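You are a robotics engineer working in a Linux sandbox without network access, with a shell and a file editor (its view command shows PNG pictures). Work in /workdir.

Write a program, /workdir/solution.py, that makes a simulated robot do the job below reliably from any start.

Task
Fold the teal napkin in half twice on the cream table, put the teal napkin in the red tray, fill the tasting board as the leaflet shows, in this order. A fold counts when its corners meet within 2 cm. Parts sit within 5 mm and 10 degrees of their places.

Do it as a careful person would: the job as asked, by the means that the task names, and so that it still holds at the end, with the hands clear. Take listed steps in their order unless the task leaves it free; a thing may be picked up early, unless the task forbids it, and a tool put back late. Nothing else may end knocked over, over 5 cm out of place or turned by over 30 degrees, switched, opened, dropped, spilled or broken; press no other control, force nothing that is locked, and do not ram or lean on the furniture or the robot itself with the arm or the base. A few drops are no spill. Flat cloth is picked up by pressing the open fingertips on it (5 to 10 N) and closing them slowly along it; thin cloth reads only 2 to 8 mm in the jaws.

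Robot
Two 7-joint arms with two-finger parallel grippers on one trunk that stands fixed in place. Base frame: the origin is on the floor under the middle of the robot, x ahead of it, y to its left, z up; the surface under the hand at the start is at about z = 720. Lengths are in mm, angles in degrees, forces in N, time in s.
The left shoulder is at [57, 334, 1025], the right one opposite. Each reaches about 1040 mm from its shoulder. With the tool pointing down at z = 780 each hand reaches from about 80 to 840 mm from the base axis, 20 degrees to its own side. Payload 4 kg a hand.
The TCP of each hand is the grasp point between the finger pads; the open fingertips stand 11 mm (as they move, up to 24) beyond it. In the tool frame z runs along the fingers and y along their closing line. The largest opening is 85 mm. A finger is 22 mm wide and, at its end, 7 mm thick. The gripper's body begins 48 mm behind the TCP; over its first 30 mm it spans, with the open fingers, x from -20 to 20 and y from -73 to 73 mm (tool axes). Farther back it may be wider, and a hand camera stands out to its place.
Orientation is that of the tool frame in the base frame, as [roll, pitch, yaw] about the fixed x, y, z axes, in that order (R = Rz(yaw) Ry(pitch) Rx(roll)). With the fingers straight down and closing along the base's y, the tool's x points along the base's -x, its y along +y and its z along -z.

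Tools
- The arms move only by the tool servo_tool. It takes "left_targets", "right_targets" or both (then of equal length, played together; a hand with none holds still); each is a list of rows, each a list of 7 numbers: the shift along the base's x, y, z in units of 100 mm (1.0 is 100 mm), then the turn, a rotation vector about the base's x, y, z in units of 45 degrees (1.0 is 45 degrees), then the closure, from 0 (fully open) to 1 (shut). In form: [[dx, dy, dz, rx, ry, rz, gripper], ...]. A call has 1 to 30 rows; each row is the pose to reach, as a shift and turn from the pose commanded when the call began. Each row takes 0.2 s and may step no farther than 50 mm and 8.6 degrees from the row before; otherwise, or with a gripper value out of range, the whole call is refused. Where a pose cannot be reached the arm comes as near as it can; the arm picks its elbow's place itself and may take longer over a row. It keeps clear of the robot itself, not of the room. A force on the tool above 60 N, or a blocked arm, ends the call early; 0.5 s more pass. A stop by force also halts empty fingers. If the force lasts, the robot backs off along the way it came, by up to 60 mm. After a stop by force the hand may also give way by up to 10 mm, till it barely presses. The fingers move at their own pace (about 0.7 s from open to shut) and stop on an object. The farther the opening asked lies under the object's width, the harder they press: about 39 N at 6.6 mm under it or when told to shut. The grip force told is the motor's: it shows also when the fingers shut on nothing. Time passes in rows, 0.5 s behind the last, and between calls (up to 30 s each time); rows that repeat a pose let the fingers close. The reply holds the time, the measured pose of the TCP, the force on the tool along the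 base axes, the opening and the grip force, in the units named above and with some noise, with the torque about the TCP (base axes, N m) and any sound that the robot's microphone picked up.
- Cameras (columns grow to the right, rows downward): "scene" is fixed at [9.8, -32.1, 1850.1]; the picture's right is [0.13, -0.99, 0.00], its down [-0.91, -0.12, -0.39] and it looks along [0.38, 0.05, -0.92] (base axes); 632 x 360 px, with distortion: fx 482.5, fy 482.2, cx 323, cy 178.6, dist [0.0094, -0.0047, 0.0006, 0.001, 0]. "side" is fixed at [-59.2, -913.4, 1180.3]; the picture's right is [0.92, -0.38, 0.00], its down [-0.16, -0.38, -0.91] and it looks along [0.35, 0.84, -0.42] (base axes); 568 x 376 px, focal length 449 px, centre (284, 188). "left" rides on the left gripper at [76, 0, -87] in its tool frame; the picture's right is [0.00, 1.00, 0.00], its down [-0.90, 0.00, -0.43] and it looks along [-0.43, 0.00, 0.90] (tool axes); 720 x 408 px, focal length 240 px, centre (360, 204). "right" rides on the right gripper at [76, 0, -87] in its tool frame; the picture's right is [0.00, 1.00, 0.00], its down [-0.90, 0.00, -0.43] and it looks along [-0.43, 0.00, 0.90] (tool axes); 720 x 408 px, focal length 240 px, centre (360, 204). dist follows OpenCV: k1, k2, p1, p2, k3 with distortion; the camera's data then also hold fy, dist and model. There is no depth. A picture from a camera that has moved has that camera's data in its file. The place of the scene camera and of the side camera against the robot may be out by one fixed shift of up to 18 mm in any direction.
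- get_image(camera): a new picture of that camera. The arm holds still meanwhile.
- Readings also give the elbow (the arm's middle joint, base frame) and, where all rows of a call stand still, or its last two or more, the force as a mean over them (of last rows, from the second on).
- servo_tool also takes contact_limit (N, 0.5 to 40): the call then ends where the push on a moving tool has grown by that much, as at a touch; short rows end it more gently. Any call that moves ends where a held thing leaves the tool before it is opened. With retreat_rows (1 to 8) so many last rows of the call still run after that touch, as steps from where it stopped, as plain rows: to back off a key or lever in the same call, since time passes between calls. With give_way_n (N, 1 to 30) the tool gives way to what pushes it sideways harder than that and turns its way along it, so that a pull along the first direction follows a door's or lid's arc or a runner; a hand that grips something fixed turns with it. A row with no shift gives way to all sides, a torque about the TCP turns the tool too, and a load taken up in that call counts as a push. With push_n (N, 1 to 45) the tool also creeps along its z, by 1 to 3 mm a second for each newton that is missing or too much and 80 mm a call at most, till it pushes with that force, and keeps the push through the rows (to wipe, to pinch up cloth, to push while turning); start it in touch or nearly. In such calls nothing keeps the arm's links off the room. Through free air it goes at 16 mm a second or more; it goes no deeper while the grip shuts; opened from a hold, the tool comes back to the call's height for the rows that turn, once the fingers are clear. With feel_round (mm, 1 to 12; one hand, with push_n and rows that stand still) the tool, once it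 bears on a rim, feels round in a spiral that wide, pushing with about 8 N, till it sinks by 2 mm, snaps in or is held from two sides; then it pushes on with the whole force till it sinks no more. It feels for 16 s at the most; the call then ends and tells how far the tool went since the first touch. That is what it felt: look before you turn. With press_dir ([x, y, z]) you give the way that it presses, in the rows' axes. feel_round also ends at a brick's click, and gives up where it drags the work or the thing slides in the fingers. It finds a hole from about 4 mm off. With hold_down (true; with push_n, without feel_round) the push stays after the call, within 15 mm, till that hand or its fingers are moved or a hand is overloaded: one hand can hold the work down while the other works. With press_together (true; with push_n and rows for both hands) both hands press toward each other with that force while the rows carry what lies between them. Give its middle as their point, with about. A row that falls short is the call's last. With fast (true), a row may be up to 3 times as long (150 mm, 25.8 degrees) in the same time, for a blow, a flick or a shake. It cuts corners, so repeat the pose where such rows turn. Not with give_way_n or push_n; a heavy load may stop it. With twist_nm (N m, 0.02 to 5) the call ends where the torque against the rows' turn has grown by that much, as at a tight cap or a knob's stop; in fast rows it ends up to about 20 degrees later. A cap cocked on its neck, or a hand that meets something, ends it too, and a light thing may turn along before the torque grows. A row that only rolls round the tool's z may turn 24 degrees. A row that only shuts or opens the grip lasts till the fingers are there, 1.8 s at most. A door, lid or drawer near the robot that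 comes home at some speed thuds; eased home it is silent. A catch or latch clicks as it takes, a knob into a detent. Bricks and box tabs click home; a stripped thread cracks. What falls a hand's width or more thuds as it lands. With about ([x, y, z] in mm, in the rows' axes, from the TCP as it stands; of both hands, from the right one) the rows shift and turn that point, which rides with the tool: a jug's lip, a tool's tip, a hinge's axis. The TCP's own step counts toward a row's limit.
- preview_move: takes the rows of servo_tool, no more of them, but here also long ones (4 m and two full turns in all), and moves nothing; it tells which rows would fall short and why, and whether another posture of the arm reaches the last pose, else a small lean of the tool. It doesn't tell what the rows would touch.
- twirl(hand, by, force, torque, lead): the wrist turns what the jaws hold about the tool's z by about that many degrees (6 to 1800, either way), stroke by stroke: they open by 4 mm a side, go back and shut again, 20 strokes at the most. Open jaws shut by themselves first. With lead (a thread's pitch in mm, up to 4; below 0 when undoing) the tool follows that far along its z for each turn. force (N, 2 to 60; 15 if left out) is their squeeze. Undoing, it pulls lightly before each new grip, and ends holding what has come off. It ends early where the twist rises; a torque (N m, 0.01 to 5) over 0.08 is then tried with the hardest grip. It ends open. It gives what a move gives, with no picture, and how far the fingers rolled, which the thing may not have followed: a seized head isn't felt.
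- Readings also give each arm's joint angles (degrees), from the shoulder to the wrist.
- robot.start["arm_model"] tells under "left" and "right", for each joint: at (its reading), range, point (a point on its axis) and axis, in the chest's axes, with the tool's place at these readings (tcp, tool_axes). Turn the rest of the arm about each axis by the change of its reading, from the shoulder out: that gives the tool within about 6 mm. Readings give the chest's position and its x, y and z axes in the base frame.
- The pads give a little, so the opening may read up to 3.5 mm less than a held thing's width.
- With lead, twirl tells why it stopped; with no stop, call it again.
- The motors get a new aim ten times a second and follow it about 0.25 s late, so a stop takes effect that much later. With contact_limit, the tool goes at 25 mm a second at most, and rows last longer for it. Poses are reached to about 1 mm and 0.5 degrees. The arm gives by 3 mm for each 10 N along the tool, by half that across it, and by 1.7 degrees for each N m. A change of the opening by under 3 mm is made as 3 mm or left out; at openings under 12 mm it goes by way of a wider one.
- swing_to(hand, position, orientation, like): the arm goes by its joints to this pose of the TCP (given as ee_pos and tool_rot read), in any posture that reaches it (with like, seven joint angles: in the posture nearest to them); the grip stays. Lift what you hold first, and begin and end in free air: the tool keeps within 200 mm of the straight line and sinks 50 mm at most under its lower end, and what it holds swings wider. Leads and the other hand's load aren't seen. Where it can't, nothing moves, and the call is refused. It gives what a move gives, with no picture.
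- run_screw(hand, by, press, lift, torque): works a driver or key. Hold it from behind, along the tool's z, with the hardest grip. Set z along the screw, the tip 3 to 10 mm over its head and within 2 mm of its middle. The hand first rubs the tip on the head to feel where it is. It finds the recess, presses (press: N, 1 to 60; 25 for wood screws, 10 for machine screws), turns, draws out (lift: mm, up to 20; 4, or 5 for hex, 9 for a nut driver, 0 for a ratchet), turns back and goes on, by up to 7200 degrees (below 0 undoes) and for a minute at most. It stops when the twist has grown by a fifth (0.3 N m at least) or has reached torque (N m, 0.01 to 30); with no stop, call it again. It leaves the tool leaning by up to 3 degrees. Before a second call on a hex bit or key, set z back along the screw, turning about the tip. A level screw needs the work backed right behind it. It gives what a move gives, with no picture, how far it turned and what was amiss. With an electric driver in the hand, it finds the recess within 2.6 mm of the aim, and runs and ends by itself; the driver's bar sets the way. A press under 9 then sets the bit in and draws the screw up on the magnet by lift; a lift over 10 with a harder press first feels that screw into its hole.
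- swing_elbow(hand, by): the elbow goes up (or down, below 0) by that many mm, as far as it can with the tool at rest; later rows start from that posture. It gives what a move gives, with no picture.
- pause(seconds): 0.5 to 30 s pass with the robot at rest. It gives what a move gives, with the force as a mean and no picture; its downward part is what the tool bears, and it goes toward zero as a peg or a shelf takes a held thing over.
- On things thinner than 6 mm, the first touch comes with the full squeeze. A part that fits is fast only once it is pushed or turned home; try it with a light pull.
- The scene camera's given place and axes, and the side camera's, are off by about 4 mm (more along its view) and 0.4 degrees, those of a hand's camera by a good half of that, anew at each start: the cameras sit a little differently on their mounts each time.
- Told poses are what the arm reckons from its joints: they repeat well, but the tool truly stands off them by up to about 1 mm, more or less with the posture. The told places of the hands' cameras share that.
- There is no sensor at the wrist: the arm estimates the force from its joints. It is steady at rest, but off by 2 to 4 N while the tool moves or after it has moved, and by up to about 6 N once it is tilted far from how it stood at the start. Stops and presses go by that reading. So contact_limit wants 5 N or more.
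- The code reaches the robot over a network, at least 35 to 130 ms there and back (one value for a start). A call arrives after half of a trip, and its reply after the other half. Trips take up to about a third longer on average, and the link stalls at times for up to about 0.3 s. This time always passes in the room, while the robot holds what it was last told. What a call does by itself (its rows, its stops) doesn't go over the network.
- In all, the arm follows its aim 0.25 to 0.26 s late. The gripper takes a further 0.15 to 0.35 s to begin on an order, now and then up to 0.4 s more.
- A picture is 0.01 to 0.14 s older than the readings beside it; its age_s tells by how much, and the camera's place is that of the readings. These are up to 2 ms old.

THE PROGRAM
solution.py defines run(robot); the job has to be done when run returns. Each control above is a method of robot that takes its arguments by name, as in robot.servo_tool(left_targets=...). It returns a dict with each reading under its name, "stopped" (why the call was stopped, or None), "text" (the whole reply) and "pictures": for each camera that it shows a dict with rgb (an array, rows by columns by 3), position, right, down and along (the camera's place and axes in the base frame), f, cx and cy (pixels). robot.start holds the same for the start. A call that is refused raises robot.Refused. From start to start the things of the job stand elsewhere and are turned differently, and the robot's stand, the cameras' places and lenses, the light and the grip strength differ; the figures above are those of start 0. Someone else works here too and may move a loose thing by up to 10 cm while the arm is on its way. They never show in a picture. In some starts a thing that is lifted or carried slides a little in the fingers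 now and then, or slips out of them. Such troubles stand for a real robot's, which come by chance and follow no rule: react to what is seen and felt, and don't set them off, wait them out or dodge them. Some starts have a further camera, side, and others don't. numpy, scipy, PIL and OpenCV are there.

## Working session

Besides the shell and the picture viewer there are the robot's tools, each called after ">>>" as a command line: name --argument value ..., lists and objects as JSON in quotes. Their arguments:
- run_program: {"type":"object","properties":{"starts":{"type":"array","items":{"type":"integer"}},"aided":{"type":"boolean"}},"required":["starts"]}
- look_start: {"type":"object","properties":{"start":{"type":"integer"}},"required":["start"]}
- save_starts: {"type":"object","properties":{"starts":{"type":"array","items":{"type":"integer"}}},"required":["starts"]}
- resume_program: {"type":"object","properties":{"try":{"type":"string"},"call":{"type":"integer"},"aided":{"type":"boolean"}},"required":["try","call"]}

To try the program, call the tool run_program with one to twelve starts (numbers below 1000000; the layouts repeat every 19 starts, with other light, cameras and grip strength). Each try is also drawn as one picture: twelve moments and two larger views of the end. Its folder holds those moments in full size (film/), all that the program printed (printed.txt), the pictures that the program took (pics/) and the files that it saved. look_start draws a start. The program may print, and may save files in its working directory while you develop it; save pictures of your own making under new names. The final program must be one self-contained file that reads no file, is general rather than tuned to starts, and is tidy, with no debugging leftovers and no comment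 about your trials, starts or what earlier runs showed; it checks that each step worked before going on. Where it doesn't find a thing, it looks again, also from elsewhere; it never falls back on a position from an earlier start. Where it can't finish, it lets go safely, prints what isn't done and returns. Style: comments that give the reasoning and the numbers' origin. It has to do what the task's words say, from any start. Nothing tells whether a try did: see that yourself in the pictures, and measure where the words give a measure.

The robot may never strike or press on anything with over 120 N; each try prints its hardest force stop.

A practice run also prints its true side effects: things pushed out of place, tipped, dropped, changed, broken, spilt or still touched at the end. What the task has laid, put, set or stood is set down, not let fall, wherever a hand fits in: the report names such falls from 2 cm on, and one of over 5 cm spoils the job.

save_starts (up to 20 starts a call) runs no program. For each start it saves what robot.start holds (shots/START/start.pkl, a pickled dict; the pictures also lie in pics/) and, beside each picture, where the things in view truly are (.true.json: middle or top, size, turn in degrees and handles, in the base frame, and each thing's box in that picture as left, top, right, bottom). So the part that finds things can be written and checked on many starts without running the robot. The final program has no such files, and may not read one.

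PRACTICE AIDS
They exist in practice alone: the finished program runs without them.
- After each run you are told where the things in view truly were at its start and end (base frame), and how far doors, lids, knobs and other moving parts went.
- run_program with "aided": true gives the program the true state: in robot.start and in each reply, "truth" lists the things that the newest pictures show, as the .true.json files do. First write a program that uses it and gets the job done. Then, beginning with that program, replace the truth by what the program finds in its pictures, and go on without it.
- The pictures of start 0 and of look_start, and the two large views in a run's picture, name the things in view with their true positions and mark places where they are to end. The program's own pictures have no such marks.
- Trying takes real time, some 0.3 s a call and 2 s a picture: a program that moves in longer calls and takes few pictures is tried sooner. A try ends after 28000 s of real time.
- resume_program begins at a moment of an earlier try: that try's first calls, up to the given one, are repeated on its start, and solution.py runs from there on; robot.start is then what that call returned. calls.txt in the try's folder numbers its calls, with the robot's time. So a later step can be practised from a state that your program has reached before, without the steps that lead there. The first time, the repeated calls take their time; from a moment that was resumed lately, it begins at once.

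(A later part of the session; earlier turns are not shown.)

```bash
cd /workdir; cat src/d_napkin.py
```

```text
# ------------------------------------------------------------------ napkin

NEAREST = 215.0      # x of hands that hold it up: the robot's own stand ends at about 150
SIDE = 300.0         # the napkin's edge
PINCH_OPENING = 32.0
GENTLE = 3.0         # a ridge of one layer reads about 2 mm in the jaws, of two layers about 4
PINCH_FORCE = 7.0    # the middle of the 5 to 10 N that picks cloth up
# A corner is pinched into a ridge along one of its edges; one along the diagonal tends to slide out.
ALONG_RIDGE = 14.0   # from the corner along that edge: half a finger's width and 3 mm
ACROSS_RIDGE = 18.0  # and in from the edge: the outer fingertip stands on the hem
# The way of a hand that lays hanging cloth down under tension, as (ahead of the hem, height) in cloth lengths:
# the catenary that friction of about 0.7 on the lying part can hold.
TRAIL = [(0.25, 0.88), (0.51, 0.71), (0.72, 0.53), (0.89, 0.35), (1.0, 0.18)]
SPRING_BACK = 11.0   # let go, the ridge flattens and pushes the hem this much farther out


class Corner:
    """A convex corner of an outline, with the direction and straight length of each of its two legs."""

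    def __init__(self, p, legs, lengths):
        self.p, self.legs, self.lengths = p, legs, lengths
        self.inward = unit(legs[0] + legs[1])
        self.angle = float(np.degrees(np.arccos(np.clip(legs[0] @ legs[1], -1, 1))))

    def grip(self, k):
        """Where to pinch, for a ridge along leg k."""
        leg = self.legs[k]
        inside = perp(leg) * np.sign(perp(leg) @ self.inward)
        sharpness = max(90 - self.angle, 0) / 3
        return self.p + (ALONG_RIDGE + sharpness) * leg + ACROSS_RIDGE * inside

    def edge_grips(self, towards=None):
        legs = np.argsort(self.lengths)[::-1] if towards is None else [self.leg_towards(towards)]
        return [(self.grip(k), bearing(self.legs[k])) for k in legs]

    def tip_grips(self):
        """In a heap other layers may lie under a corner, so only its very tip is taken."""
        return [(self.p + 17 * self.inward, bearing(self.inward) + turn) for turn in (0, 25, -25)]

    def leg_towards(self, xy):
        return int(np.argmax([leg @ (xy[:2] - self.p) for leg in self.legs]))

    def points_at(self, other):
        """By how many degrees the better leg misses the other corner."""
        way = unit(other.p - self.p)
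        return float(np.degrees(np.arccos(np.clip(max(leg @ way for leg in self.legs), -1, 1))))


class Outline:
    """The napkin as seen from above in one picture, taken as lying at height z."""

    def __init__(self, view, room, z=TABLE + 1):
        self.corners, self.points, self.area, self.whole = [], np.zeros((0, 2)), 0.0, False
        seen = view.clear > 0
        if "rack" in room.things:   # the spoons are teal too, and so are their pictures on the leaflet
            seen &= ~view.covered_by(room.things["rack"]) & ~view.covered_by(room.things["leaflet"], slanted=True)
        # Traced at three times the picture's size, the edge is good to a fraction of a pixel.
        teal = np.where(seen, view.teal - 0.15 * (view.logs[..., 1] < np.log(55)), 0)   # black is noisy
        large = cv2.resize(teal.astype(np.float32), None, fx=3, fy=3, interpolation=cv2.INTER_LINEAR)
        mask = cv2.morphologyEx((large > 0.24).astype(np.uint8), cv2.MORPH_OPEN, np.ones((5, 5)))
        mask = cv2.morphologyEx(mask, cv2.MORPH_CLOSE, np.ones((5, 5)))
        contour = max(cv2.findContours(mask, cv2.RETR_EXTERNAL, cv2.CHAIN_APPROX_NONE)[0], key=cv2.contourArea, default=None)
        if contour is None or cv2.contourArea(contour) < 9 * 250:
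            return
        pixels = (contour[:, 0] - 1) / 3
        places = ndimage.gaussian_filter1d(view.on_plane(pixels, z), 1.5, axis=0, mode="wrap")
        # At a spacing of 1 mm an index is a length.
        run = np.concatenate([[0], np.cumsum(np.linalg.norm(np.diff(places, axis=0), axis=1))])
        along = np.arange(0, min(run[-1], 4000))
        self.points = np.stack([np.interp(along, run, places[:, k]) for k in (0, 1)], 1)
        inside = ndimage.binary_erosion(seen, iterations=3)[tuple(np.round(pixels[:, ::-1]).astype(int).T)]
        self.real = np.interp(along, run, inside) > 0.99   # False where the view ends rather than the napkin
        moments = cv2.moments(self.points.astype(np.float32))
        self.area, self.whole = moments["m00"], bool(self.real.all())
        self.centre = np.array([moments["m10"], moments["m01"]]) / self.area
        self._find_corners()

    def _find_corners(self, leg=20):
        points, count = self.points, len(self.points)
        back, ahead = np.roll(points, leg, 0) - points, np.roll(points, -leg, 0) - points
        winding = np.sign(np.sum(points[:, 0] * np.roll(points[:, 1], -1) - points[:, 1] * np.roll(points[:, 0], -1)))
        cross = winding * (ahead[:, 0] * back[:, 1] - ahead[:, 1] * back[:, 0])
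        angle = np.degrees(np.arctan2(cross, np.sum(ahead * back, 1))) % 360
        lowest = ndimage.minimum_filter1d(angle + 1e-6 * np.arange(count), leg + 1, mode="wrap")
        for i in np.flatnonzero((angle < 140) & (angle + 1e-6 * np.arange(count) <= lowest)):
            if not self.real[np.arange(i - leg, i + leg) % count].all():
                continue
            lines, lengths = [], []
            for way in (1, -1):
                run = points[(i + way * np.arange(min(330, count // 2))) % count]
                length = 20
                while length + 10 < len(run) and self.line(run[4:length + 10])[2] < 2.5 + length / 60:
                    length += 10
                lines.append(self.line(run[4:min(length, 45)]))
                lengths.append(norm(run[min(length, len(run) - 1)] - run[0]))
            (p, u, _), (q, v, _) = lines
            crossing = p + u * ((q - p) @ perp(v)) / (u @ perp(v)) if abs(u @ perp(v)) > 0.2 else points[i]
            self.corners.append(Corner(crossing if norm(crossing - points[i]) < 8 else points[i], (u, v), lengths))

    @staticmethod
    def line(run):
        """Middle, direction and largest deviation of the line through a run of points."""
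        middle = run.mean(0)
        way = np.linalg.svd(run - middle, full_matrices=False)[2][0]
        way = way * np.sign(way @ (run[-1] - run[0]))
        return middle, way, float(np.abs((run - middle) @ perp(way)).max())

    def corner_near(self, xy, within):
        near = [c for c in self.corners if norm(c.p - xy) < within]
        return min(near, key=lambda c: norm(c.p - xy) + 0.2 * abs(c.angle - 90), default=None)

    def rectangle(self):
        """The smallest rectangle round the outline."""
        centre, size, yaw = cv2.minAreaRect(self.points.astype(np.float32))
        return Box(centre, yaw, size, 0)


class Napkin:
    """Spreads the napkin, folds it twice and lays it in the tray."""

    def __init__(self, job):
        self.job, self.arms, self.room = job, job.arms, job.room
        self.spot = None     # the square of free table on which it is to lie flat
        self.centre = None   # where it was last seen
        self.tail = None     # where a corner lies that is known to be a true one

    # ---- looking

    def outline(self, hand, z=TABLE + 1):
        return Outline(self.arms.picture(hand), self.room, z)

    def look(self, height=400.0):
        """The whole outline, from the right hand's camera."""
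        self.job.park("left")
        for attempt in range(4):
            tips = at(self.centre + [0, 20], TABLE + height + 40 * attempt - TIP)
            tips[0] = min(tips[0], 580)
            self.job.travel("right", self.job.fingertips_at("right", tips, -90, FULL_OPEN))
            outline = self.outline("right")
            if outline.area:
                self.centre = outline.centre
            if outline.whole:
                return outline
        if not outline.area:
            raise GiveUp("the napkin is not to be seen")
        return outline

    # ---- room to work in

    def choose_spot(self):
        """The square of table, within both hands' reach, that leaves most room for folding; gives that room in mm.

        The near half, which stays on the table, must be free. The far half is only trailed and lifted again, so it
        may pass over the tray's rim.
        """
        cell, origin = 4.0, np.array([0.0, -620.0])
        grid = origin + cell * np.moveaxis(np.mgrid[0:270, 0:250], 0, -1)
        low = np.minimum(self.room.gap(grid), self.room.table_gap(grid) + 10)
        high = np.minimum(self.room.gap(grid, without=["tray"]), self.room.gap(grid) + 60)
        hand = self.room.gap(np.dstack([grid, np.full(grid.shape[:2], TABLE + 105)])) - 55
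        xs, ys = np.meshgrid(self.room.near_edge + np.arange(160, 450, 8), np.arange(-340, 100, 8))
        centres = np.stack([xs.ravel(), ys.ravel()], 1)

        def least(field, axes, xs, ys):
            points = centres[:, None] + np.stack(np.meshgrid(xs, ys), -1).reshape(-1, 2) @ axes
            cells = np.round((points - origin) / cell).astype(int)
            return field[cells[..., 0], cells[..., 1]].min(1)

        best, half, across = None, SIDE / 2, np.linspace(-SIDE / 2, SIDE / 2, 21)
        for yaw in range(-30, 31, 5):
            axes = Box((0, 0), yaw, (SIDE, SIDE), 0).axes
            gap = np.min([least(low, axes, np.linspace(-half, 10, 12), across),
                          least(high, axes, np.linspace(10, half - 20, 8), across),
                          least(hand, axes, np.linspace(-half, half - 25, 8), [15 - half, half - 15])], axis=0)
            far = np.max([np.linalg.norm(centres + [half - 25, side * half] @ axes - self.arms.SHOULDER[name][:2], axis=1)
                          for name, side in zip(HANDS, (1, -1))], axis=0)
            score = np.minimum(gap, 35) + 0.1 * gap - 0.1 * np.maximum(far - 640, 0) - 0.4 * np.maximum(far - 740, 0) - 0.25 * abs(yaw) \
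                - 0.15 * np.maximum(450 - centres[:, 0], 0) - 0.01 * np.abs(centres[:, 1] + 60)
            i = int(np.argmax(score))
            if best is None or score[i] > best[0]:
                best = (score[i], gap[i], Box(centres[i], yaw, (SIDE, SIDE), 0))
        self.spot = best[2]
        return best[1]

    # ---- taking hold and letting go

    def pinch_pose(self, hand, grips, near=None):
        """Of the grips (place, bearing of the ridge), the pose that has most room and strains the arm least."""
        options = []
        for rank, (xy, ridge) in enumerate(grips):
            for half in (0, 180):
                yaw = self.arms.allowed_yaw(hand, xy, ridge + half)
                pose = self.job.fingertips_at(hand, at(xy, TABLE), yaw, PINCH_OPENING, level=True)
                cost = 10 * rank + norm(pose.lean) + 5 * max(10 - self.room.hand_gap(pose), 0) \
                    + max(abs(yaw - self.arms.middle_yaw(hand, xy)) - 125, 0) + 100 * (abs(wrap(yaw - ridge, 180)) > 1) \
                    + 0.05 * abs(yaw - (self.arms.yaw[hand] if near is None else near)) + 500 * (not self.arms.reaches(hand, pose))
                options.append((cost, rank, pose))
        return min(options, key=lambda option: option[0])[1:]

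    def pinch(self, hand, pose):
        """Presses the open fingertips on the cloth and shuts them along it; tells whether they hold a single layer."""
        arms = self.arms
        t0 = self.arms.reply['clock']
        self.job.go({hand: pose.shifted(6 * UP)}, step=30)
        arms.move({hand: pose.shifted(-8 * UP)}, step=4, contact_limit=5)
        now = arms.pose(hand)
        arms.play({hand: [now.but(opening=o) for o in (pose.opening, pose.opening / 2, GENTLE, GENTLE, GENTLE)]},
                  push_n=PINCH_FORCE, press_dir=[0, 0, -1])
        # Friction on the table holds the fingers back, so the press is eased until they come to rest.
        for attempt in range(3):
            before = arms.width(hand)
            log('   sq', self.arms.width(hand), self.arms.squeeze(hand))
            if before < GENTLE + 0.3:
                break
            arms.move({hand: arms.pose(hand).shifted(0.8 * UP)}, rest=1)
            if arms.width(hand) > before - 0.3 and arms.squeeze(hand) > 6:
                break
        # Several layers are held gently: a hard squeeze drives them into each other and leaves a knot.
        if arms.width(hand) < GENTLE + 0.5 or arms.squeeze(hand) < 8:
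            arms.move({hand: arms.pose(hand).but(opening=0)}, rest=2)
        log('  pinch', hand, now.p, 'w', self.arms.width(hand), self.arms.squeeze(hand), arms.opening[hand], 'dt', round(self.arms.reply['clock'] - t0, 1), round(now.yaw), now.lean.round())
        if not self.holds(hand):
            raise Setback("the fingers shut on no cloth")
        return arms.width(hand) < GENTLE

    def holds(self, hand):
        return self.arms.width(hand) > 0.7 and self.arms.squeeze(hand) > 1

    def tips(self, hand):
        pose = self.arms.pose(hand)
        return pose.p + TIP * pose.axes[:, 2]

    def carry(self, ways, turn=None, step=30.0, rest=0):
        """Leads the fingertips of the hands in `ways` through their points, turning each by `turn` degrees in all."""
        poses = {}
        for hand, points in ways.items():
            first = self.arms.pose(hand).yaw
            yaws = np.linspace(first, first + (turn or {}).get(hand, 0.0), len(points) + 1)[1:]
            poses[hand] = [self.job.fingertips_at(hand, np.array(p, float), yaw, self.arms.opening[hand]) for p, yaw in zip(points, yaws)]
        stopped = self.arms.move(poses, step=step, rest=rest)
        if stopped or not all(self.holds(hand) for hand in ways):
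            raise Setback(stopped or "the napkin slipped from the fingers")

    def let_go(self, hands):
        now = {hand: self.arms.pose(hand).but(opening=PINCH_OPENING + 6) for hand in hands}
        if not now:
            return
        self.arms.move(now, rest=2)
        self.arms.move({hand: pose.shifted(70 * UP) for hand, pose in now.items()}, step=18)

    def floor(self, xy):
        """The lowest height at which opening fingers stay clear of what stands at xy."""
        return max([TABLE + 4] + [TABLE + box.height + 6 for box in self.room.solids() if box.distance(np.array(xy[:2])) < 38])

    def take_corner(self, hand, corner, grips):
        """Finds a corner again from close by and pinches it by one of `grips(corner)`; tells as `pinch` does."""
        pose = self.pinch_pose(hand, grips(corner))[1]
        self.job.travel(hand, pose.shifted(100 * UP))
        again = self.outline(hand).corner_near(corner.p, 25)
        if again is None:
            raise Setback("the napkin's corner is no longer where it was")
        corner.p, corner.legs, corner.inward = again.p, again.legs, again.inward
        return self.pinch(hand, self.pinch_pose(hand, grips(again))[1])

    # ---- spreading

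    def hang_and_drag(self, twist):
        """Lets the napkin hang from the right hand, then trails it over the table, where it lies as a pleated fan."""
        here, spot, length = self.tips("right"), self.spot, np.sqrt(2) * SIDE - 15
        start = spot.place([-30, 130])
        turn = self.arms.allowed_yaw("right", start, spot.yaw + twist, 360, twist) - self.arms.pose("right").yaw
        self.carry({"right": [at(here, here[2] + 120), at((here[:2] + self.centre) / 2, TABLE + 280), at(start, TABLE + length + 15)]},
                   {"right": turn}, rest=3)
        self.carry({"right": [at(spot.place([-30, 115 - length * x]), TABLE + length * z) for x, z in TRAIL]
                    + [at(spot.place([-30, 100 - length]), TABLE + 50)]}, step=25)
        self.centre = spot.place([-30, -80])

    def look_left(self, over):
        self.job.travel("left", self.job.fingertips_at("left", at(over, TABLE + 200), 180, FULL_OPEN))
        return self.outline("left")

    @staticmethod
    def neighbour_of(outline, held, slack):
        """A cleanly lying corner at the other end of an edge from the corner that is held, or None."""
        held = Corner(held[:2], np.eye(2), (0, 0))
        found = [c for c in outline.corners if abs(norm(c.p - held.p) - SIDE + 20) < 1.5 * slack
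                 and abs(c.angle - 90) < slack and c.points_at(held) < slack and min(c.lengths) > 50 - slack]
        return min(found, key=lambda c: abs(c.angle - 90) + c.points_at(held), default=None)

    def hem_grips(self, outline, apex):
        """Places on the fan's far hem, 6 to 12 cm from the tail, where no other layer reaches; the best first.

        Pleats run along rays from the held corner, while a far hem's line passes it at the length of an edge.
        """
        points, grips = outline.points, []
        far = np.where(outline.real, np.linalg.norm(points - apex, axis=1), 0)
        tail = points[np.argmax(far)]
        for i in range(0, len(points), 5):
            near = np.arange(i - 17, i + 18) % len(points)
            middle, way, bend = Outline.line(points[near])
            outward = perp(way) * np.sign(perp(way) @ (middle - apex))
            reach, apart = (middle - apex) @ outward, norm(middle - tail)
            place = middle - (ALONG_RIDGE - 2) * outward
            if outline.real[near].all() and bend < 2.5 and reach > SIDE - 85 and apart > 45 and self.room.gap(place) > 26 \
                    and cv2.pointPolygonTest(points.astype(np.float32), tuple(map(float, place)), True) > 8:
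                grips.append((abs(apart - 90) + 10 * bend + 0.5 * abs(reach - SIDE + 15), place, bearing(outward), apart))
        grips.sort(key=lambda grip: grip[0])
        log('   tail', far.max().round(), 'hems', [(round(g[0]), g[1].round().tolist(), round(g[3])) for g in grips[:4]])
        return [grip[1:3] for grip in grips[:4]]

    def open_out(self, corner, grips):
        """Starts from one corner, finds a neighbour of it, and trails the napkin flat by the two.

        Stretched between a corner and a place on the far hem, the cloth falls into two flat flaps of unequal size;
        the larger one stands out beyond the smaller with the neighbour as a single layer.
        """
        spot = self.spot
        self.take_corner("right", corner, grips)
        for twist in (-90, -180, -135, -225):
            self.hang_and_drag(twist)
            held = self.tips("right")
            apex = held[:2] - 12 * spot.axes[1]
            outline = self.look_left(spot.place([-10, 30]))
            self.arms.pn('fan')
            tail = max(outline.corners, key=lambda c: norm(c.p - apex), default=None)
            log('   corners', held.round(), [(c.p.round().tolist(), round(norm(c.p - apex)), round(c.angle), np.round(c.lengths).tolist()) for c in outline.corners if c.angle < 125])
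            if tail is None:
                raise Setback("the napkin did not trail out")
            neighbour, grips = self.neighbour_of(outline, apex, 14), self.hem_grips(outline, apex)
            if norm(tail.p - apex) < 1.2 * SIDE and not neighbour:
                # More than a corner is in the grip. The tail is a true one, so that is where to start.
                self.tail = tail.p
                return self.set_down(["right"], -spot.axes[1])
            if neighbour or grips:
                break
            self.job.park("left")
        else:
            raise Setback("no hem shows in the trailed napkin")
        if not neighbour:
            pose = self.pinch_pose("left", grips)[1]
            self.job.travel("left", pose.shifted(70 * UP))
            self.pinch("left", pose)
            span = norm(self.tips("left") - held)
            log('span', span)
            # The corner beyond the left hand stands out sideways by up to 60 mm.
            self.trail({"left": 85, "right": 85 - span}, 250, 115)
            self.set_down(["left"], spot.axes[0])
            held = self.tips("right")
            outline = self.look_left(spot.place([-50, 20]))
            self.arms.pn('tent')
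            log('   corners', held.round(), [(c.p.round().tolist(), round(norm(c.p - held[:2])), round(c.angle), np.round(c.lengths).tolist()) for c in outline.corners if c.angle < 125])
            neighbour = self.neighbour_of(outline, held, 25)
            if not neighbour:
                return self.set_down(["right"], spot.axes[0])
        self.take_corner("left", neighbour, lambda c: c.edge_grips(held) + c.edge_grips())
        half = min(norm(self.tips("left") - self.tips("right")), SIDE - 20) / 2
        log('span2', 2 * half)
        self.trail({"left": half, "right": -half}, SIDE - 15, 130)
        self.set_down(HANDS, spot.axes[0])

    def trail(self, sides, length, last):
        """Lifts the napkin with both hands, at `sides` across the spot, and trails it away from the robot to `last`."""
        spot, span = self.spot, sides["left"] - sides["right"]
        now = {hand: self.tips(hand) for hand in HANDS}
        middle, way = (now["left"] + now["right"])[:2] / 2, bearing(now["left"] - now["right"])
        nearest = min(spot.place([0, side])[0] for side in sides.values())
        first = max(last - length - 55, NEAREST - nearest)
        start, turn = spot.place([first, (sides["left"] + sides["right"]) / 2]), spot.yaw + 90 - way
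        body, high = (middle + self.centre) / 2, length + 25
        rise = max(now["left"][2], now["right"][2]) - TABLE + 40
        course = [(middle, 0, rise), (body, 0, 0.7 * high), (body, 0.1 * turn, high)]
        course += [(body + t * (start - body), t * turn, high) for t in (0.4, 0.7, 1)]
        ways = {hand: [at(xy + sign * span / 2 * heading(way + a), TABLE + z) for xy, a, z in course] for hand, sign in zip(HANDS, (1, -1))}
        yaws = {hand: self.arms.pose(hand).yaw + turn for hand in HANDS}
        turns = {hand: turn + self.arms.allowed_yaw(hand, ways[hand][-1], yaw, 10, yaw) - yaw for hand, yaw in yaws.items()}
        self.carry(ways, turns, rest=5)
        hem = min(first + 25, last - length)
        course = [(first + 25, length)] + [(max(hem + length * x, first + 30), length * z) for x, z in TRAIL] + [(last, 40)]
        self.carry({hand: [at(spot.place([x, side]), TABLE + z) for x, z in course] for hand, side in sides.items()}, step=25)
        self.centre = spot.place([last - length / 2, 0])

    def set_down(self, hands, way):
        ends = {hand: self.tips(hand)[:2] + 8 * way for hand in hands}
        self.carry({hand: [at(end, self.floor(end))] for hand, end in ends.items()}, step=20)
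        self.let_go(hands)

    def neighbours(self, outline):
        """The best two corners that are the ends of one edge, the left hand's first, and whether both lie cleanly."""
        pairs = []
        for a in outline.corners:
            for b in outline.corners:
                way = a.p - b.p
                if way[1] <= 0 or not SIDE - 50 < norm(way) < SIDE + 15:
                    continue
                faults = [abs(a.angle - 90), abs(b.angle - 90), a.points_at(b), b.points_at(a)]
                if max(faults) < 28 and abs(bearing(way) - 90) < 50:
                    clean = max(faults) < 13 and norm(way) > SIDE - 14 and min(a.lengths + b.lengths) > 40
                    cost = sum(faults) + abs(norm(way) - SIDE) + 0.5 * abs(bearing(way) - 90) + 0.1 * (a.p + b.p)[0] - 40 * clean
                    pairs.append((cost, a, b, clean))
        return min(pairs, key=lambda pair: pair[0])[1:] if pairs else None

    def first_fold(self, left, right, clean):
        """Trails the napkin flat by two neighbouring corners, then brings them back onto the other two."""
        clean &= self.take_corner("right", right, lambda c: c.edge_grips(left.p))
        clean &= self.take_corner("left", left, lambda c: c.edge_grips(right.p))
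        side = norm(left.p - right.p)
        half = norm((self.tips("left") - self.tips("right"))[:2]) / 2 + 1
        log('side', side, 2 * half, clean)
        spot, sides = self.spot, {"left": half, "right": -half}
        for attempt in range(3):
            self.trail(sides, SIDE - 15, 130)
            self.arms.pn('trailed')
            if not clean:
                return self.set_down(HANDS, spot.axes[0])
            course = [(100, 75), (50, 105), (-10, 105), (-50, 90)]
            self.carry({hand: [at(spot.place([x, side]), TABLE + z) for x, z in course] for hand, side in sides.items()}, step=20)
            corners = {}
            for hand, sign in zip(HANDS, (1, -1)):
                corners[hand] = self.outline(hand).corner_near(spot.place([-SIDE / 2, sign * SIDE / 2]), 60)
                c = corners[hand]
                log(hand, 'bottom', c and (spot.local(c.p).round(), c.p.round(), round(c.angle), np.round(c.lengths)))
            self.arms.pn('mid')
            if None not in corners.values() and abs(norm(corners["left"].p - corners["right"].p) - side) < 12:
                break
        else:
            self.trail(sides, SIDE - 15, 130)
            return self.set_down(HANDS, spot.axes[0])
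        across = unit(corners["left"].p - corners["right"].p)
        middle = (corners["left"].p + corners["right"].p) / 2 - perp(across) * (ACROSS_RIDGE + SPRING_BACK)
        ends = {hand: middle + side * across for hand, side in sides.items()}
        self.carry({hand: [at(end - 20 * perp(across), TABLE + 45), at(end, TABLE + 14), at(end, TABLE + 6)] for hand, end in ends.items()}, step=15)
        self.arms.pn('down')
        self.let_go(HANDS)
        self.centre = spot.place([-SIDE / 4, 0])

    def is_half(self, outline):
        box = outline.rectangle()
        return abs(min(box.size) - 150) < 25 and abs(max(box.size) - 300) < 25 and outline.area > 0.85 * np.prod(box.size)

    def spread(self):
        for attempt in range(6):
            outline = self.look()
            self.arms.pn(f'look area {outline.area:.0f} {outline.whole} {outline.rectangle().size.round()}')
            log('   corners', [(c.p.round().tolist(), round(c.angle), np.round(c.lengths).tolist()) for c in outline.corners if c.angle < 125])
            if self.is_half(outline):
                return outline
            if self.arms.reply['clock'] > 230: break
            pair, tail, self.tail = self.neighbours(outline), self.tail is not None and outline.corner_near(self.tail, 25), None
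            try:
                if pair:
                    self.first_fold(*pair)
                elif tail:
                    self.open_out(tail, Corner.edge_grips if tail.angle > 75 else Corner.tip_grips)
                else:
                    best = max(outline.corners, key=lambda c: min(min(c.lengths), 35) - max(abs(c.angle - 75), 15) + norm(c.p - outline.centre))
                    self.open_out(best, Corner.edge_grips if min(best.lengths) > 75 and best.angle > 75 else Corner.tip_grips)
            except Setback as why:
                log('SETBACK', why)
                self.drop_all()
        raise GiveUp("the napkin would not lie flat")

    def drop_all(self):
        """After a mishap: lays down what each hand still holds, and takes the hands up."""
        for hand in HANDS:
            if self.holds(hand):
                here = self.tips(hand)
                over = self.spot.place(np.clip(self.spot.local(here), -60, 60))
                if here[2] > TABLE + 80:
                    self.arms.move({hand: self.job.fingertips_at(hand, at(here, self.floor(here) + 20), self.arms.pose(hand).yaw, self.arms.opening[hand])}, step=25)
        self.let_go([hand for hand in HANDS if self.arms.opening[hand] < PINCH_OPENING])
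```

```bash
cd /workdir; cat exp/common.py exp/e7.py exp/rel.py exp/q.py; cat mont.py; ls runs/023_start0/pics runs/023_start0
```

```text
import time
def log(*a):
    with open('log.txt','a') as f: print(*a,file=f)
class X(Arms):
    def __init__(s,robot):
        super().__init__(robot); s.truth={}; s.keep(robot.start)
    def keep(s,r):
        if r.get('truth'):
            s.all=r['truth']
            for t in r['truth']: s.truth[t['name']]=t
    def call(s,tool,**k):
        r=super().call(tool,**k); s.keep(r)
        if r['stopped'] and 'contact_limit' not in k: log('STOP',tool,r['stopped'])
        odd=[l[:170] for l in r['text'].split('\n') if 'short' in l or 'sound' in l or 'heard' in l]
        if odd: log('TEXT',r['clock'],odd)
        return r
    def picture(s,c):
        r=s.robot.get_image(camera=c); s.keep(r)
        return View(r['pictures'][c], s.width(c) if c in HANDS else None)
    def thing(s,name): return s.truth.get(name)
    def pn(s,tag=''):
        n=s.thing('teal napkin'); log(s.reply['clock'],time.strftime('%M:%S'),tag,'NAP',n and (np.array(n['own_corners'],int).tolist(),n['lies_open'],n['top_z']))
    def st(s,h,tag=''):
        p=s.pose(h); log(f"{tag} t={s.reply['clock']} {h} p={p.p} yaw={p.yaw:.1f} lean={p.lean.round(1)} F={s.force(h)} w={s.width(h)} q={np.round(s.reply[h+'_joint angles']).tolist()}")
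def home(a):
    r=a.call('swing_to',hand='left',position=[340,330,1050],orientation=[180,0,-90],like=[0,20,-10,90,5,70,80]); a.unwrap_yaw('left')
def true_room(T):
    room=Room(); tb=T['cream table']['top']; room.near_edge=tb[0]-305
    pos=lambda n:T[n].get('centre',T[n].get('top'))
    room.things['tray']=Box(pos('red tray'),T['red tray']['yaw'],(210,210),20,10)
    room.things['board']=Box((tb[0]-175,tb[1]+325),0,(96,245),20)
    if 'garnish rack' in T: room.things['rack']=Box(pos('garnish rack'),T['garnish rack']['yaw']+90,(50,275),95)
    else: room.things['rack']=Box(np.array(pos('table number')[:2])+120*heading(T['table number']['yaw']+180),T['table number']['yaw']+90,(50,275),95)
    room.things['leaflet']=Box(pos('tasting leaflet') if 'tasting leaflet' in T else (tb[0]+194,tb[1]+390),0,(193,420),265)
    for n in('vanilla','strawberry','chocolate'):
        if n+' taster' in T: room.things[n]=Box(pos(n+' taster'),0,(0,0),60,25)
    return room
import os
SEQ={0:[1,0,0],1:[1,.82,.64,.46,0,0],2:[1,.8,.6,.4,.2,0,0],3:[1,.6,0,0]}
def pinch4(n,hand,pose,seq,force=7):
    a=n.arms; opening=pose.opening
    n.job.travel(hand,pose.shifted(12*UP)); t0=a.reply['clock']
    a.move({hand: pose.shifted(-6 * UP)}, step=4, contact_limit=5)
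    now=a.pose(hand); t1=a.reply['clock']
    a.play({hand: [now.but(opening=opening*o) for o in SEQ[seq]]}, push_n=force, press_dir=[0,0,-1])
    t2=a.reply['clock']; ws=[(a.width(hand),a.squeeze(hand))]; f=a.force(hand)[2]
    a.move({hand:a.pose(hand).shifted(6*UP)},step=3,rest=2); ws.append((a.width(hand),a.squeeze(hand)))
    log('PINCH',hand,'seq',seq,'F',force,f,'z',now.p[2],ws,'dt',round(t2-t1,1))
def run(robot):
    k=int(os.getcwd().split('start')[-1]); idx=[0,1,2,5,6,7,10,12,14,15,16,18].index(k%19)
    a=X(robot); home(a); a.picture('left'); room=true_room(a.truth); job=Job(a,room); n=Napkin(job)
    n.centre=np.array(a.thing('teal napkin')['centre'][:2]); n.choose_spot(); spot=n.spot
    outline=n.look(); best=outline.corner_near(np.array(a.thing('teal napkin')['own_corners'][0][:2]),20)
    pinch4(n,'right',n.pinch_pose('right',best.tip_grips())[1],idx%4)
    def d(tag):
        o=np.array(a.thing('teal napkin')['own_corners']); log(tag,np.linalg.norm(o[1:]-o[0],axis=1).round(),o.astype(int).tolist(),'w',a.width('right'),a.reply['clock'],time.strftime('%M:%S'))
    here=n.tips('right'); y0=spot.centre[1]+130; x0=min(spot.centre[0]-20,520); L=405
    p0=a.pose('right'); body=bearing(best.inward)
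    # turn so that the body's side of the grip faces the tail
    yaw=a.allowed_yaw('right',np.array([x0,y0-200]),p0.yaw+90-body,360,-130); log('yaw',p0.yaw,body,yaw)
    def P(y,z,lean=0,dx=0): 
        tip=np.array([x0+dx,y0-y,TABLE+z]); p=Pose(tip,yaw,(0,lean),0); p.p=tip-TIP*p.axes[:,2]; return p
    job.go({'right':[p0.but(p=at(here,860)),p0.but(p=at(n.centre,1020)),p0.but(p=at(n.centre,1160)),P(0,L+15)]},step=35,rest=5)
    v=idx//3
    if v==0: job.go({'right':[P(120,L-40),P(300,L-150),P(430,L-260)]},step=25)
    if v==1: job.go({'right':[P(120,L-40),P(300,L-160,15),P(430,130,35),P(480,45,50)]},step=25)
    if v==2: a.play({'right':[P(50,L),P(150,L-40),P(260,L-110),P(350,L-190),P(405,L-245),P(430,L-260),P(430,L-260)]},fast=True)
    if v==3: job.go({'right':[P(60,L-20,0,40),P(120,L-50,0,-40),P(180,L-85,0,40),P(240,L-120,0,-40),P(300,L-160,0,40),P(360,L-205,0,-30),P(430,L-260)]},step=48)
    o=n.look_left(np.array([x0+10,y0-130])); d(f'fan v{v}')
    apex=n.tips('right')[:2]; tail=max(o.corners,key=lambda c:norm(c.p-apex)); log('tail',tail.p.round(),round(tail.angle),np.round(tail.lengths))
    for j in range(4):
        t=np.array(a.thing('teal napkin')['own_corners'][2][:2]); u=unit(apex-t); xy=t+(32+0*j)*u
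        pose=job.fingertips_at('left',at(xy,TABLE),a.allowed_yaw('left',xy,bearing(u),180,90),32,level=True)
        pinch4(n,'left',pose,(idx+j)%4,(5,7,9)[(idx+j)%3])
        if j<3:
            n.let_go(['left']); a.picture('left')
    a.move({'left':a.pose('left').shifted(40*UP)},step=15)
    for lim in (5,5,5):
        p=a.pose('left'); u=unit(p.p-a.pose('right').p)
        s=a.move({'left':p.shifted(u*70)},step=5,contact_limit=lim)
        log('pull',bool(s),round(norm(a.pose('left').p-p.p)),'span',round(norm(n.tips('left')-n.tips('right'))),[(a.width(h),a.squeeze(h),round(norm(a.force(h)),1)) for h in HANDS],s and s[:60])
        if min(a.width(h) for h in HANDS)<0.5: break
    a.picture('left'); d('end')
def tipped(tip,yaw,lean,opening):
    p=Pose(tip,yaw,lean,opening); p.p=tip-TIP*p.axes[:,2]; return p
def pics(a,tag): a.picture('left'); a.picture('right'); gaps(a,tag)
def release(a,job,hands,out,opening,slide=0,drop=0):
    now={h:a.pose(h).but(opening=opening).shifted(at(out*slide,-drop)) for h in hands}
    a.move(now,rest=3,step=8); pics(a,'open')
    a.move({h:p.shifted(70*UP) for h,p in now.items()},step=20); pics(a,'off')
def finish_fold(a,job,n,z,d,opening,slide=0):
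    a.picture('left'); o=own(a); L,R=o[3,:2],o[0,:2]; across=unit(L-R); out=perp(across)
    half=norm(n.tips('left')-n.tips('right'))/2
    def P(h,d,z):
        s=1 if h=='left' else -1
        return tipped(at((L+R)/2+s*half*across+d*out,TABLE+z),bearing(across)+(0 if s>0 else -180),(0,0),0.0)
    job.go({h:P(h,-75,90) for h in HANDS},step=15)
    job.go({h:[P(h,d-10,z+22),P(h,d,z)] for h in HANDS},step=15,rest=1); pics(a,'down')
    release(a,job,HANDS,out,opening,slide)
def look_box(a,job,n):
    a.picture('scene'); n.centre=np.array(a.thing('teal napkin')['centre'][:2]); o=n.look(300); b=o.rectangle(); log('box',b.centre.round(),b.size.round(),round(b.yaw),o.area,a.thing('teal napkin')['corners'])
    if b.size[0]<b.size[1]: b=Box(b.centre,b.yaw+90,b.size[::-1],0)
    return b,o
def turn(a,job,n,box,centre,by):
    yaw=a.allowed_yaw('right',box.centre,box.yaw+90,180,-90-by/2)
    p=job.fingertips_at('right',at(box.centre,TABLE-9),yaw,85)
    job.travel('right',p.shifted(16*UP)); a.move({'right':p.shifted(-8*UP)},step=4,contact_limit=5); now=a.pose('right'); a.st('right','pressed')
    a.move({'right':now.but(p=at(centre,now.p[2]),yaw=now.yaw+by)},step=20,push_n=5,press_dir=[0,0,-1]); a.st('right','turned')
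    a.move({'right':a.pose('right').shifted(60*UP)})
def fold_path(L,d,z):
    return [(-L+18+12,25),(-L+18+55,75),(-L/2-25,105),(-L/2+25,110),(-85,90),(d-10,z+22),(d,z)]
def second(a,job,n,box,out,hands,z,d,opening,lean=28):
    L=box.size[0]; across=-perp(out); end=box.centre+out*L/2
    half=box.size[1]/2-14
    def P(h,d,z,op):
        s=0 if len(hands)==1 else 1 if h=='left' else -1
        xy=end+s*half*across+d*out
        return tipped(at(xy,TABLE+z),a.allowed_yaw(h,box.centre,bearing(across),180,90 if h=='left' else -90),-s*lean*across,op)
    for h in hands:
        p=P(h,-L+18,0 if len(hands)==1 else 5,32); job.travel(h,p.shifted(60*UP)); pinch1(n,h,p)
    pics(a,'pinched')
    path=fold_path(L,d,z)
    job.go({h:[P(h,d,z,0) for d,z in path[:4]] for h in hands},step=20); pics(a,'mid')
    job.go({h:[P(h,d,z,0) for d,z in path[4:]] for h in hands},step=20,rest=1); pics(a,'down')
    release(a,job,hands,out,opening)
def pinch2(n,hand,xy,ridge,opening=36,force=7,z=0):
    a=n.arms; yaw=a.allowed_yaw(hand,xy,ridge,180,90 if hand=='left' else -90)
    pose=n.job.fingertips_at(hand,at(xy,TABLE+z),yaw,opening,level=True)
    n.job.travel(hand,pose.shifted(14*UP)); t0=a.reply['clock']
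    a.move({hand: pose.shifted(-6 * UP)}, step=4, contact_limit=5)
    now=a.pose(hand); t1=a.reply['clock']
    a.play({hand: [now.but(opening=opening*o) for o in (1,.8,.6,.4,.2,0,0)]}, push_n=force, press_dir=[0,0,-1])
    t2=a.reply['clock']; ws=[(a.width(hand),a.squeeze(hand))]
    for i in range(4):
        if a.squeeze(hand)>15: break
        a.call('pause',seconds=0.7); ws.append((a.width(hand),a.squeeze(hand)))
    log('  pinch',hand,now.p,a.pose(hand).p[2],'yaw',round(yaw),ws,'dt',np.round([t1-t0,t2-t1,a.reply['clock']-t2],1))
def drape(n,sides,end,way,length,floor=0,low=22,wipe=45,opening=40,look=None):
    a=n.arms; job=n.job; across=perp(way)
    yaws={h:a.allowed_yaw(h,end,bearing(across),180) for h in sides}
    def P(h,x,z): return job.fingertips_at(h,at(end+sides[h]*across+x*way,TABLE+floor+z),yaws[h],0.0)
    now={h:a.pose(h) for h in sides}
    job.go({h:[p.shifted(25*UP)] for h,p in now.items()},step=8)
    job.go({h:[p.shifted((length+25+floor)*UP)] for h,p in now.items()},step=25,rest=2); gaps(a,'hang'); log('  w',[(a.width(h),a.squeeze(h)) for h in sides])
    if look: a.picture(look)
    job.go({h:[P(h,-length-15,length+25)] for h in sides},step=25,rest=4)
    if look: a.picture(look)
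    path=[(-length-10,length+3)]+[(-length-15+length*x,length*z) for x,z in TRAIL[:-1]]+[(-15,low+6),(0,low)]
    job.go({h:[P(h,x,z) for x,z in path] for h in sides},step=15); pics(a,'down')
    now={h:a.pose(h).but(opening=opening) for h in sides}
    a.move(now,rest=2); pics(a,'open')
    a.move({h:[p.shifted(at(wipe*way,0)),p.shifted(at((wipe+10)*way,60))] for h,p in now.items()},step=12); pics(a,'off')
def pinch3(n,hand,pose,force=7):
    a=n.arms; opening=pose.opening
    n.job.travel(hand,pose.shifted(40*UP)); n.job.go({hand:pose.shifted(14*UP)}); t0=a.reply['clock']
    a.move({hand: pose.shifted(-6 * UP)}, step=4, contact_limit=5)
    now=a.pose(hand); t1=a.reply['clock']
    a.play({hand: [now.but(opening=opening*o) for o in (1,.8,.6,.4,.2,0,0)]}, push_n=force, press_dir=[0,0,-1])
    t2=a.reply['clock']; ws=[(a.width(hand),a.squeeze(hand))]
    for i in range(4):
        if a.squeeze(hand)>15: break
        a.call('pause',seconds=0.7); ws.append((a.width(hand),a.squeeze(hand)))
    log('  pinch',hand,now.p,a.pose(hand).p[2],ws,'dt',np.round([t1-t0,t2-t1,a.reply['clock']-t2],1)); a.st(hand)
def drape2(n,hands,shift,way,length,low=22,wipe=45,opening=40,stretch=2):
    a=n.arms; job=n.job; now={h:a.pose(h) for h in hands}
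    for h in hands: now[h].p[2]=TABLE+TIP
    if len(hands)==2:
        u=unit(now['left'].p-now['right'].p); now['left'].p+=stretch*u; now['right'].p-=stretch*u
    P=lambda h,x,z,s=1: now[h].shifted(at(s*shift+x*way,z))
    job.go({h:[P(h,0,25,0)] for h in hands},step=8)
    job.go({h:[P(h,0,length+20,0)] for h in hands},step=25,rest=2); a.picture('scene'); gaps(a,'hang'); log('  w',[(a.width(h),a.squeeze(h),a.force(h).round()) for h in hands])
    job.go({h:[P(h,-length-15,length+20)] for h in hands},step=25,rest=4)
    path=[(-length-10,length+3)]+[(-length-15+length*x,length*z) for x,z in TRAIL[:-1]]+[(-15,low+6),(0,low)]
    job.go({h:[P(h,x,z) for x,z in path] for h in hands},step=15); pics(a,'down')
    now={h:a.pose(h).but(opening=opening) for h in hands}
    a.move(now,rest=2); pics(a,'open')
    a.move({h:[p.shifted(at(wipe*way,0)),p.shifted(at((wipe+10)*way,60))] for h,p in now.items()},step=12); pics(a,'off')
def second2(a,job,n,box,lean=11,inset=15):
    way=heading(box.yaw)*np.sign(heading(box.yaw)[0]); across=perp(way); half=box.size[1]/2-inset
    for h,s in(('right',-1),('left',1)):
        yaw=bearing(across)+(180 if s>0 else -360)
        p=tipped(at(box.centre+s*half*across,TABLE+2),yaw,-s*lean*across,36)
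        job.go({h:Pose(p.p+at(s*120*across,170),yaw,p.lean,36)}); pinch3(n,h,p)
    pics(a,'pinched')
    drape2(n,HANDS,70*way,way,140)
    job.go({h:a.pose(h).shifted(at(s*120*across,80)) for h,s in(('right',-1),('left',1))})
def drape2(n,hands,shift,way,length,low=22,wipe=45,opening=40,stretch=2,ramp=100,floor=0,turn=0):
    a=n.arms; job=n.job; now={h:a.pose(h) for h in hands}
    for h in hands: now[h].p[2]=TABLE+TIP
    if len(hands)==2:
        u=unit(now['left'].p-now['right'].p); now['left'].p+=stretch*u; now['right'].p-=stretch*u
    P=lambda h,x,z,s=1: now[h].shifted(at(s*shift+x*way,z+s*floor)).but(yaw=now[h].yaw+s*turn)
    job.go({h:[P(h,0,25,0)] for h in hands},step=8)
    job.go({h:[P(h,0,length+30+floor,0)] for h in hands},step=25,rest=2); a.picture('scene'); gaps(a,'hang'); log('  w',[(a.width(h),a.squeeze(h),a.force(h).round()) for h in hands])
    run=1.15*(length-40-low-6)+15
    job.go({h:[P(h,-run-ramp,length+30)] for h in hands},step=25,rest=4)
    path=[(-run-ramp,length+8),(-run,length-40),(-15,low+6),(0,low)]
    job.go({h:[P(h,x,z) for x,z in path] for h in hands},step=20); pics(a,'down')
    let_off(a,hands,way,wipe,opening)
def let_off(a,hands,way,wipe=45,opening=40):
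    now={h:a.pose(h).but(opening=opening) for h in hands}
    a.move(now,rest=2); gaps(a,'open')
    a.move({h:[p.shifted(at(wipe*way,0)),p.shifted(at((wipe+10)*way,60))] for h,p in now.items()},step=12); pics(a,'off')
def first2(a,job,n,L,R):
    across=unit(L-R); way=-perp(across); side=norm(L-R)
    for h,s,c in(('right',-1,R),('left',1,L)):
        p=tipped(at(c-s*15*across+side/2*way,TABLE+1),bearing(across)+(0 if s>0 else -180),(0,0),36); pinch3(n,h,p)
    pics(a,'pinched')
    drape2(n,HANDS,-110*way,-way,137)
import os,glob,pickle
def resume(robot,layout):
    a=X(robot)
    for h in HANDS:
        if a.width(h)<12: a.opening[h]=0.0
    import sys; sys.path.insert(0,'/workdir'); import tr
    T={t['name']:t for t in tr.truth(layout)}; T.update(a.truth)
    room=true_room(T); job=Job(a,room); n=Napkin(job)
    n.centre=np.array(T['teal napkin']['centre'][:2]); n.choose_spot()
    return a,job,n
def own(a): return np.array(a.thing('teal napkin')['own_corners'])
def gaps(a,tag=''):
    o=own(a); d=lambda i,j:round(norm(o[i]-o[j]))
    log(a.reply['clock'],time.strftime('%M:%S'),tag,o.astype(int).tolist(),'01 12 23 30 02 13:',d(0,1),d(1,2),d(2,3),d(3,0),d(0,2),d(1,3),'top',a.thing('teal napkin')['top_z'])
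def pinch1(n,hand,pose):
    a=n.arms; t0=a.reply['clock']
    n.job.go({hand: pose.shifted(6 * UP)}, step=30)
    a.move({hand: pose.shifted(-8 * UP)}, step=4, contact_limit=5)
    now=a.pose(hand); t1=a.reply['clock']
    a.play({hand: [now.but(opening=pose.opening*o) for o in (1,.75,.5,.25,0,0)]}, push_n=7, press_dir=[0,0,-1])
    t2=a.reply['clock']; ws=[(a.width(hand),a.squeeze(hand))]
    for i in range(3):
        if a.squeeze(hand)>15: break
        a.move({hand:a.pose(hand).shifted(0.6*UP)},rest=1); ws.append((a.width(hand),a.squeeze(hand)))
    log('  pinch',hand,now.p,a.pose(hand).p[2],ws,'dt',np.round([t1-t0,t2-t1,a.reply['clock']-t2],1))
def run(robot):
    f=sorted(glob.glob('/workdir/q/*.py'))[0]; src=open(f).read(); os.rename(f,'variant.txt'); log('VARIANT',f)
    g=globals(); g['robot']=robot; exec(src,g)
import sys,cv2,numpy as np,glob
def mont(files,out,cols=2,w=640):
    ims=[]
    for f in files:
        im=cv2.imread(f) if isinstance(f,str) else f
        im=cv2.resize(im,(w,int(im.shape[0]*w/im.shape[1])),interpolation=cv2.INTER_AREA)
        if isinstance(f,str): cv2.putText(im,f.split('/')[-1][:-4],(4,14),0,0.45,(0,0,255),1)
        ims.append(im)
    h=max(i.shape[0] for i in ims)
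    ims=[np.pad(i,((0,h-i.shape[0]),(0,0),(0,0))) for i in ims]
    while len(ims)%cols: ims.append(ims[0]*0)
    cv2.imwrite(out,np.vstack([np.hstack(ims[k:k+cols]) for k in range(0,len(ims),cols)]))
if __name__=='__main__':
    mont(sys.argv[3:],'/workdir/view/m.png',int(sys.argv[1]),int(sys.argv[2]))
runs/023_start0:
calls.txt
film
film.png
log.txt
pics
printed.txt
solution.py

runs/023_start0/pics:
000_left.json
000_left.png
000_right.json
000_right.png
000_scene.json
000_scene.png
000_side.json
000_side.png
002_left.json
002_left.png
005_right.json
005_right.png
017_left.json
017_left.png
026_left.json
026_left.png
035_left.json
035_left.png
044_left.json
044_left.png
056_left.json
056_left.png
```

```bash
cd /workdir; fs=""; for s in 0 1 2 5 6 7 10 12 14 15 16 18; do f=$(ls runs/023_start$s/pics/*_left.png | sed -n 3p); fs="$fs $f"; done; echo $fs; python3 mont.py 3 560 $fs
```

```text
runs/023_start0/pics/017_left.png runs/023_start1/pics/017_left.png runs/023_start2/pics/018_left.png runs/023_start5/pics/017_left.png runs/023_start6/pics/018_left.png runs/023_start7/pics/018_left.png runs/023_start10/pics/018_left.png runs/023_start12/pics/018_left.png runs/023_start14/pics/017_left.png runs/023_start15/pics/018_left.png runs/023_start16/pics/019_left.png runs/023_start18/pics/018_left.png
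```

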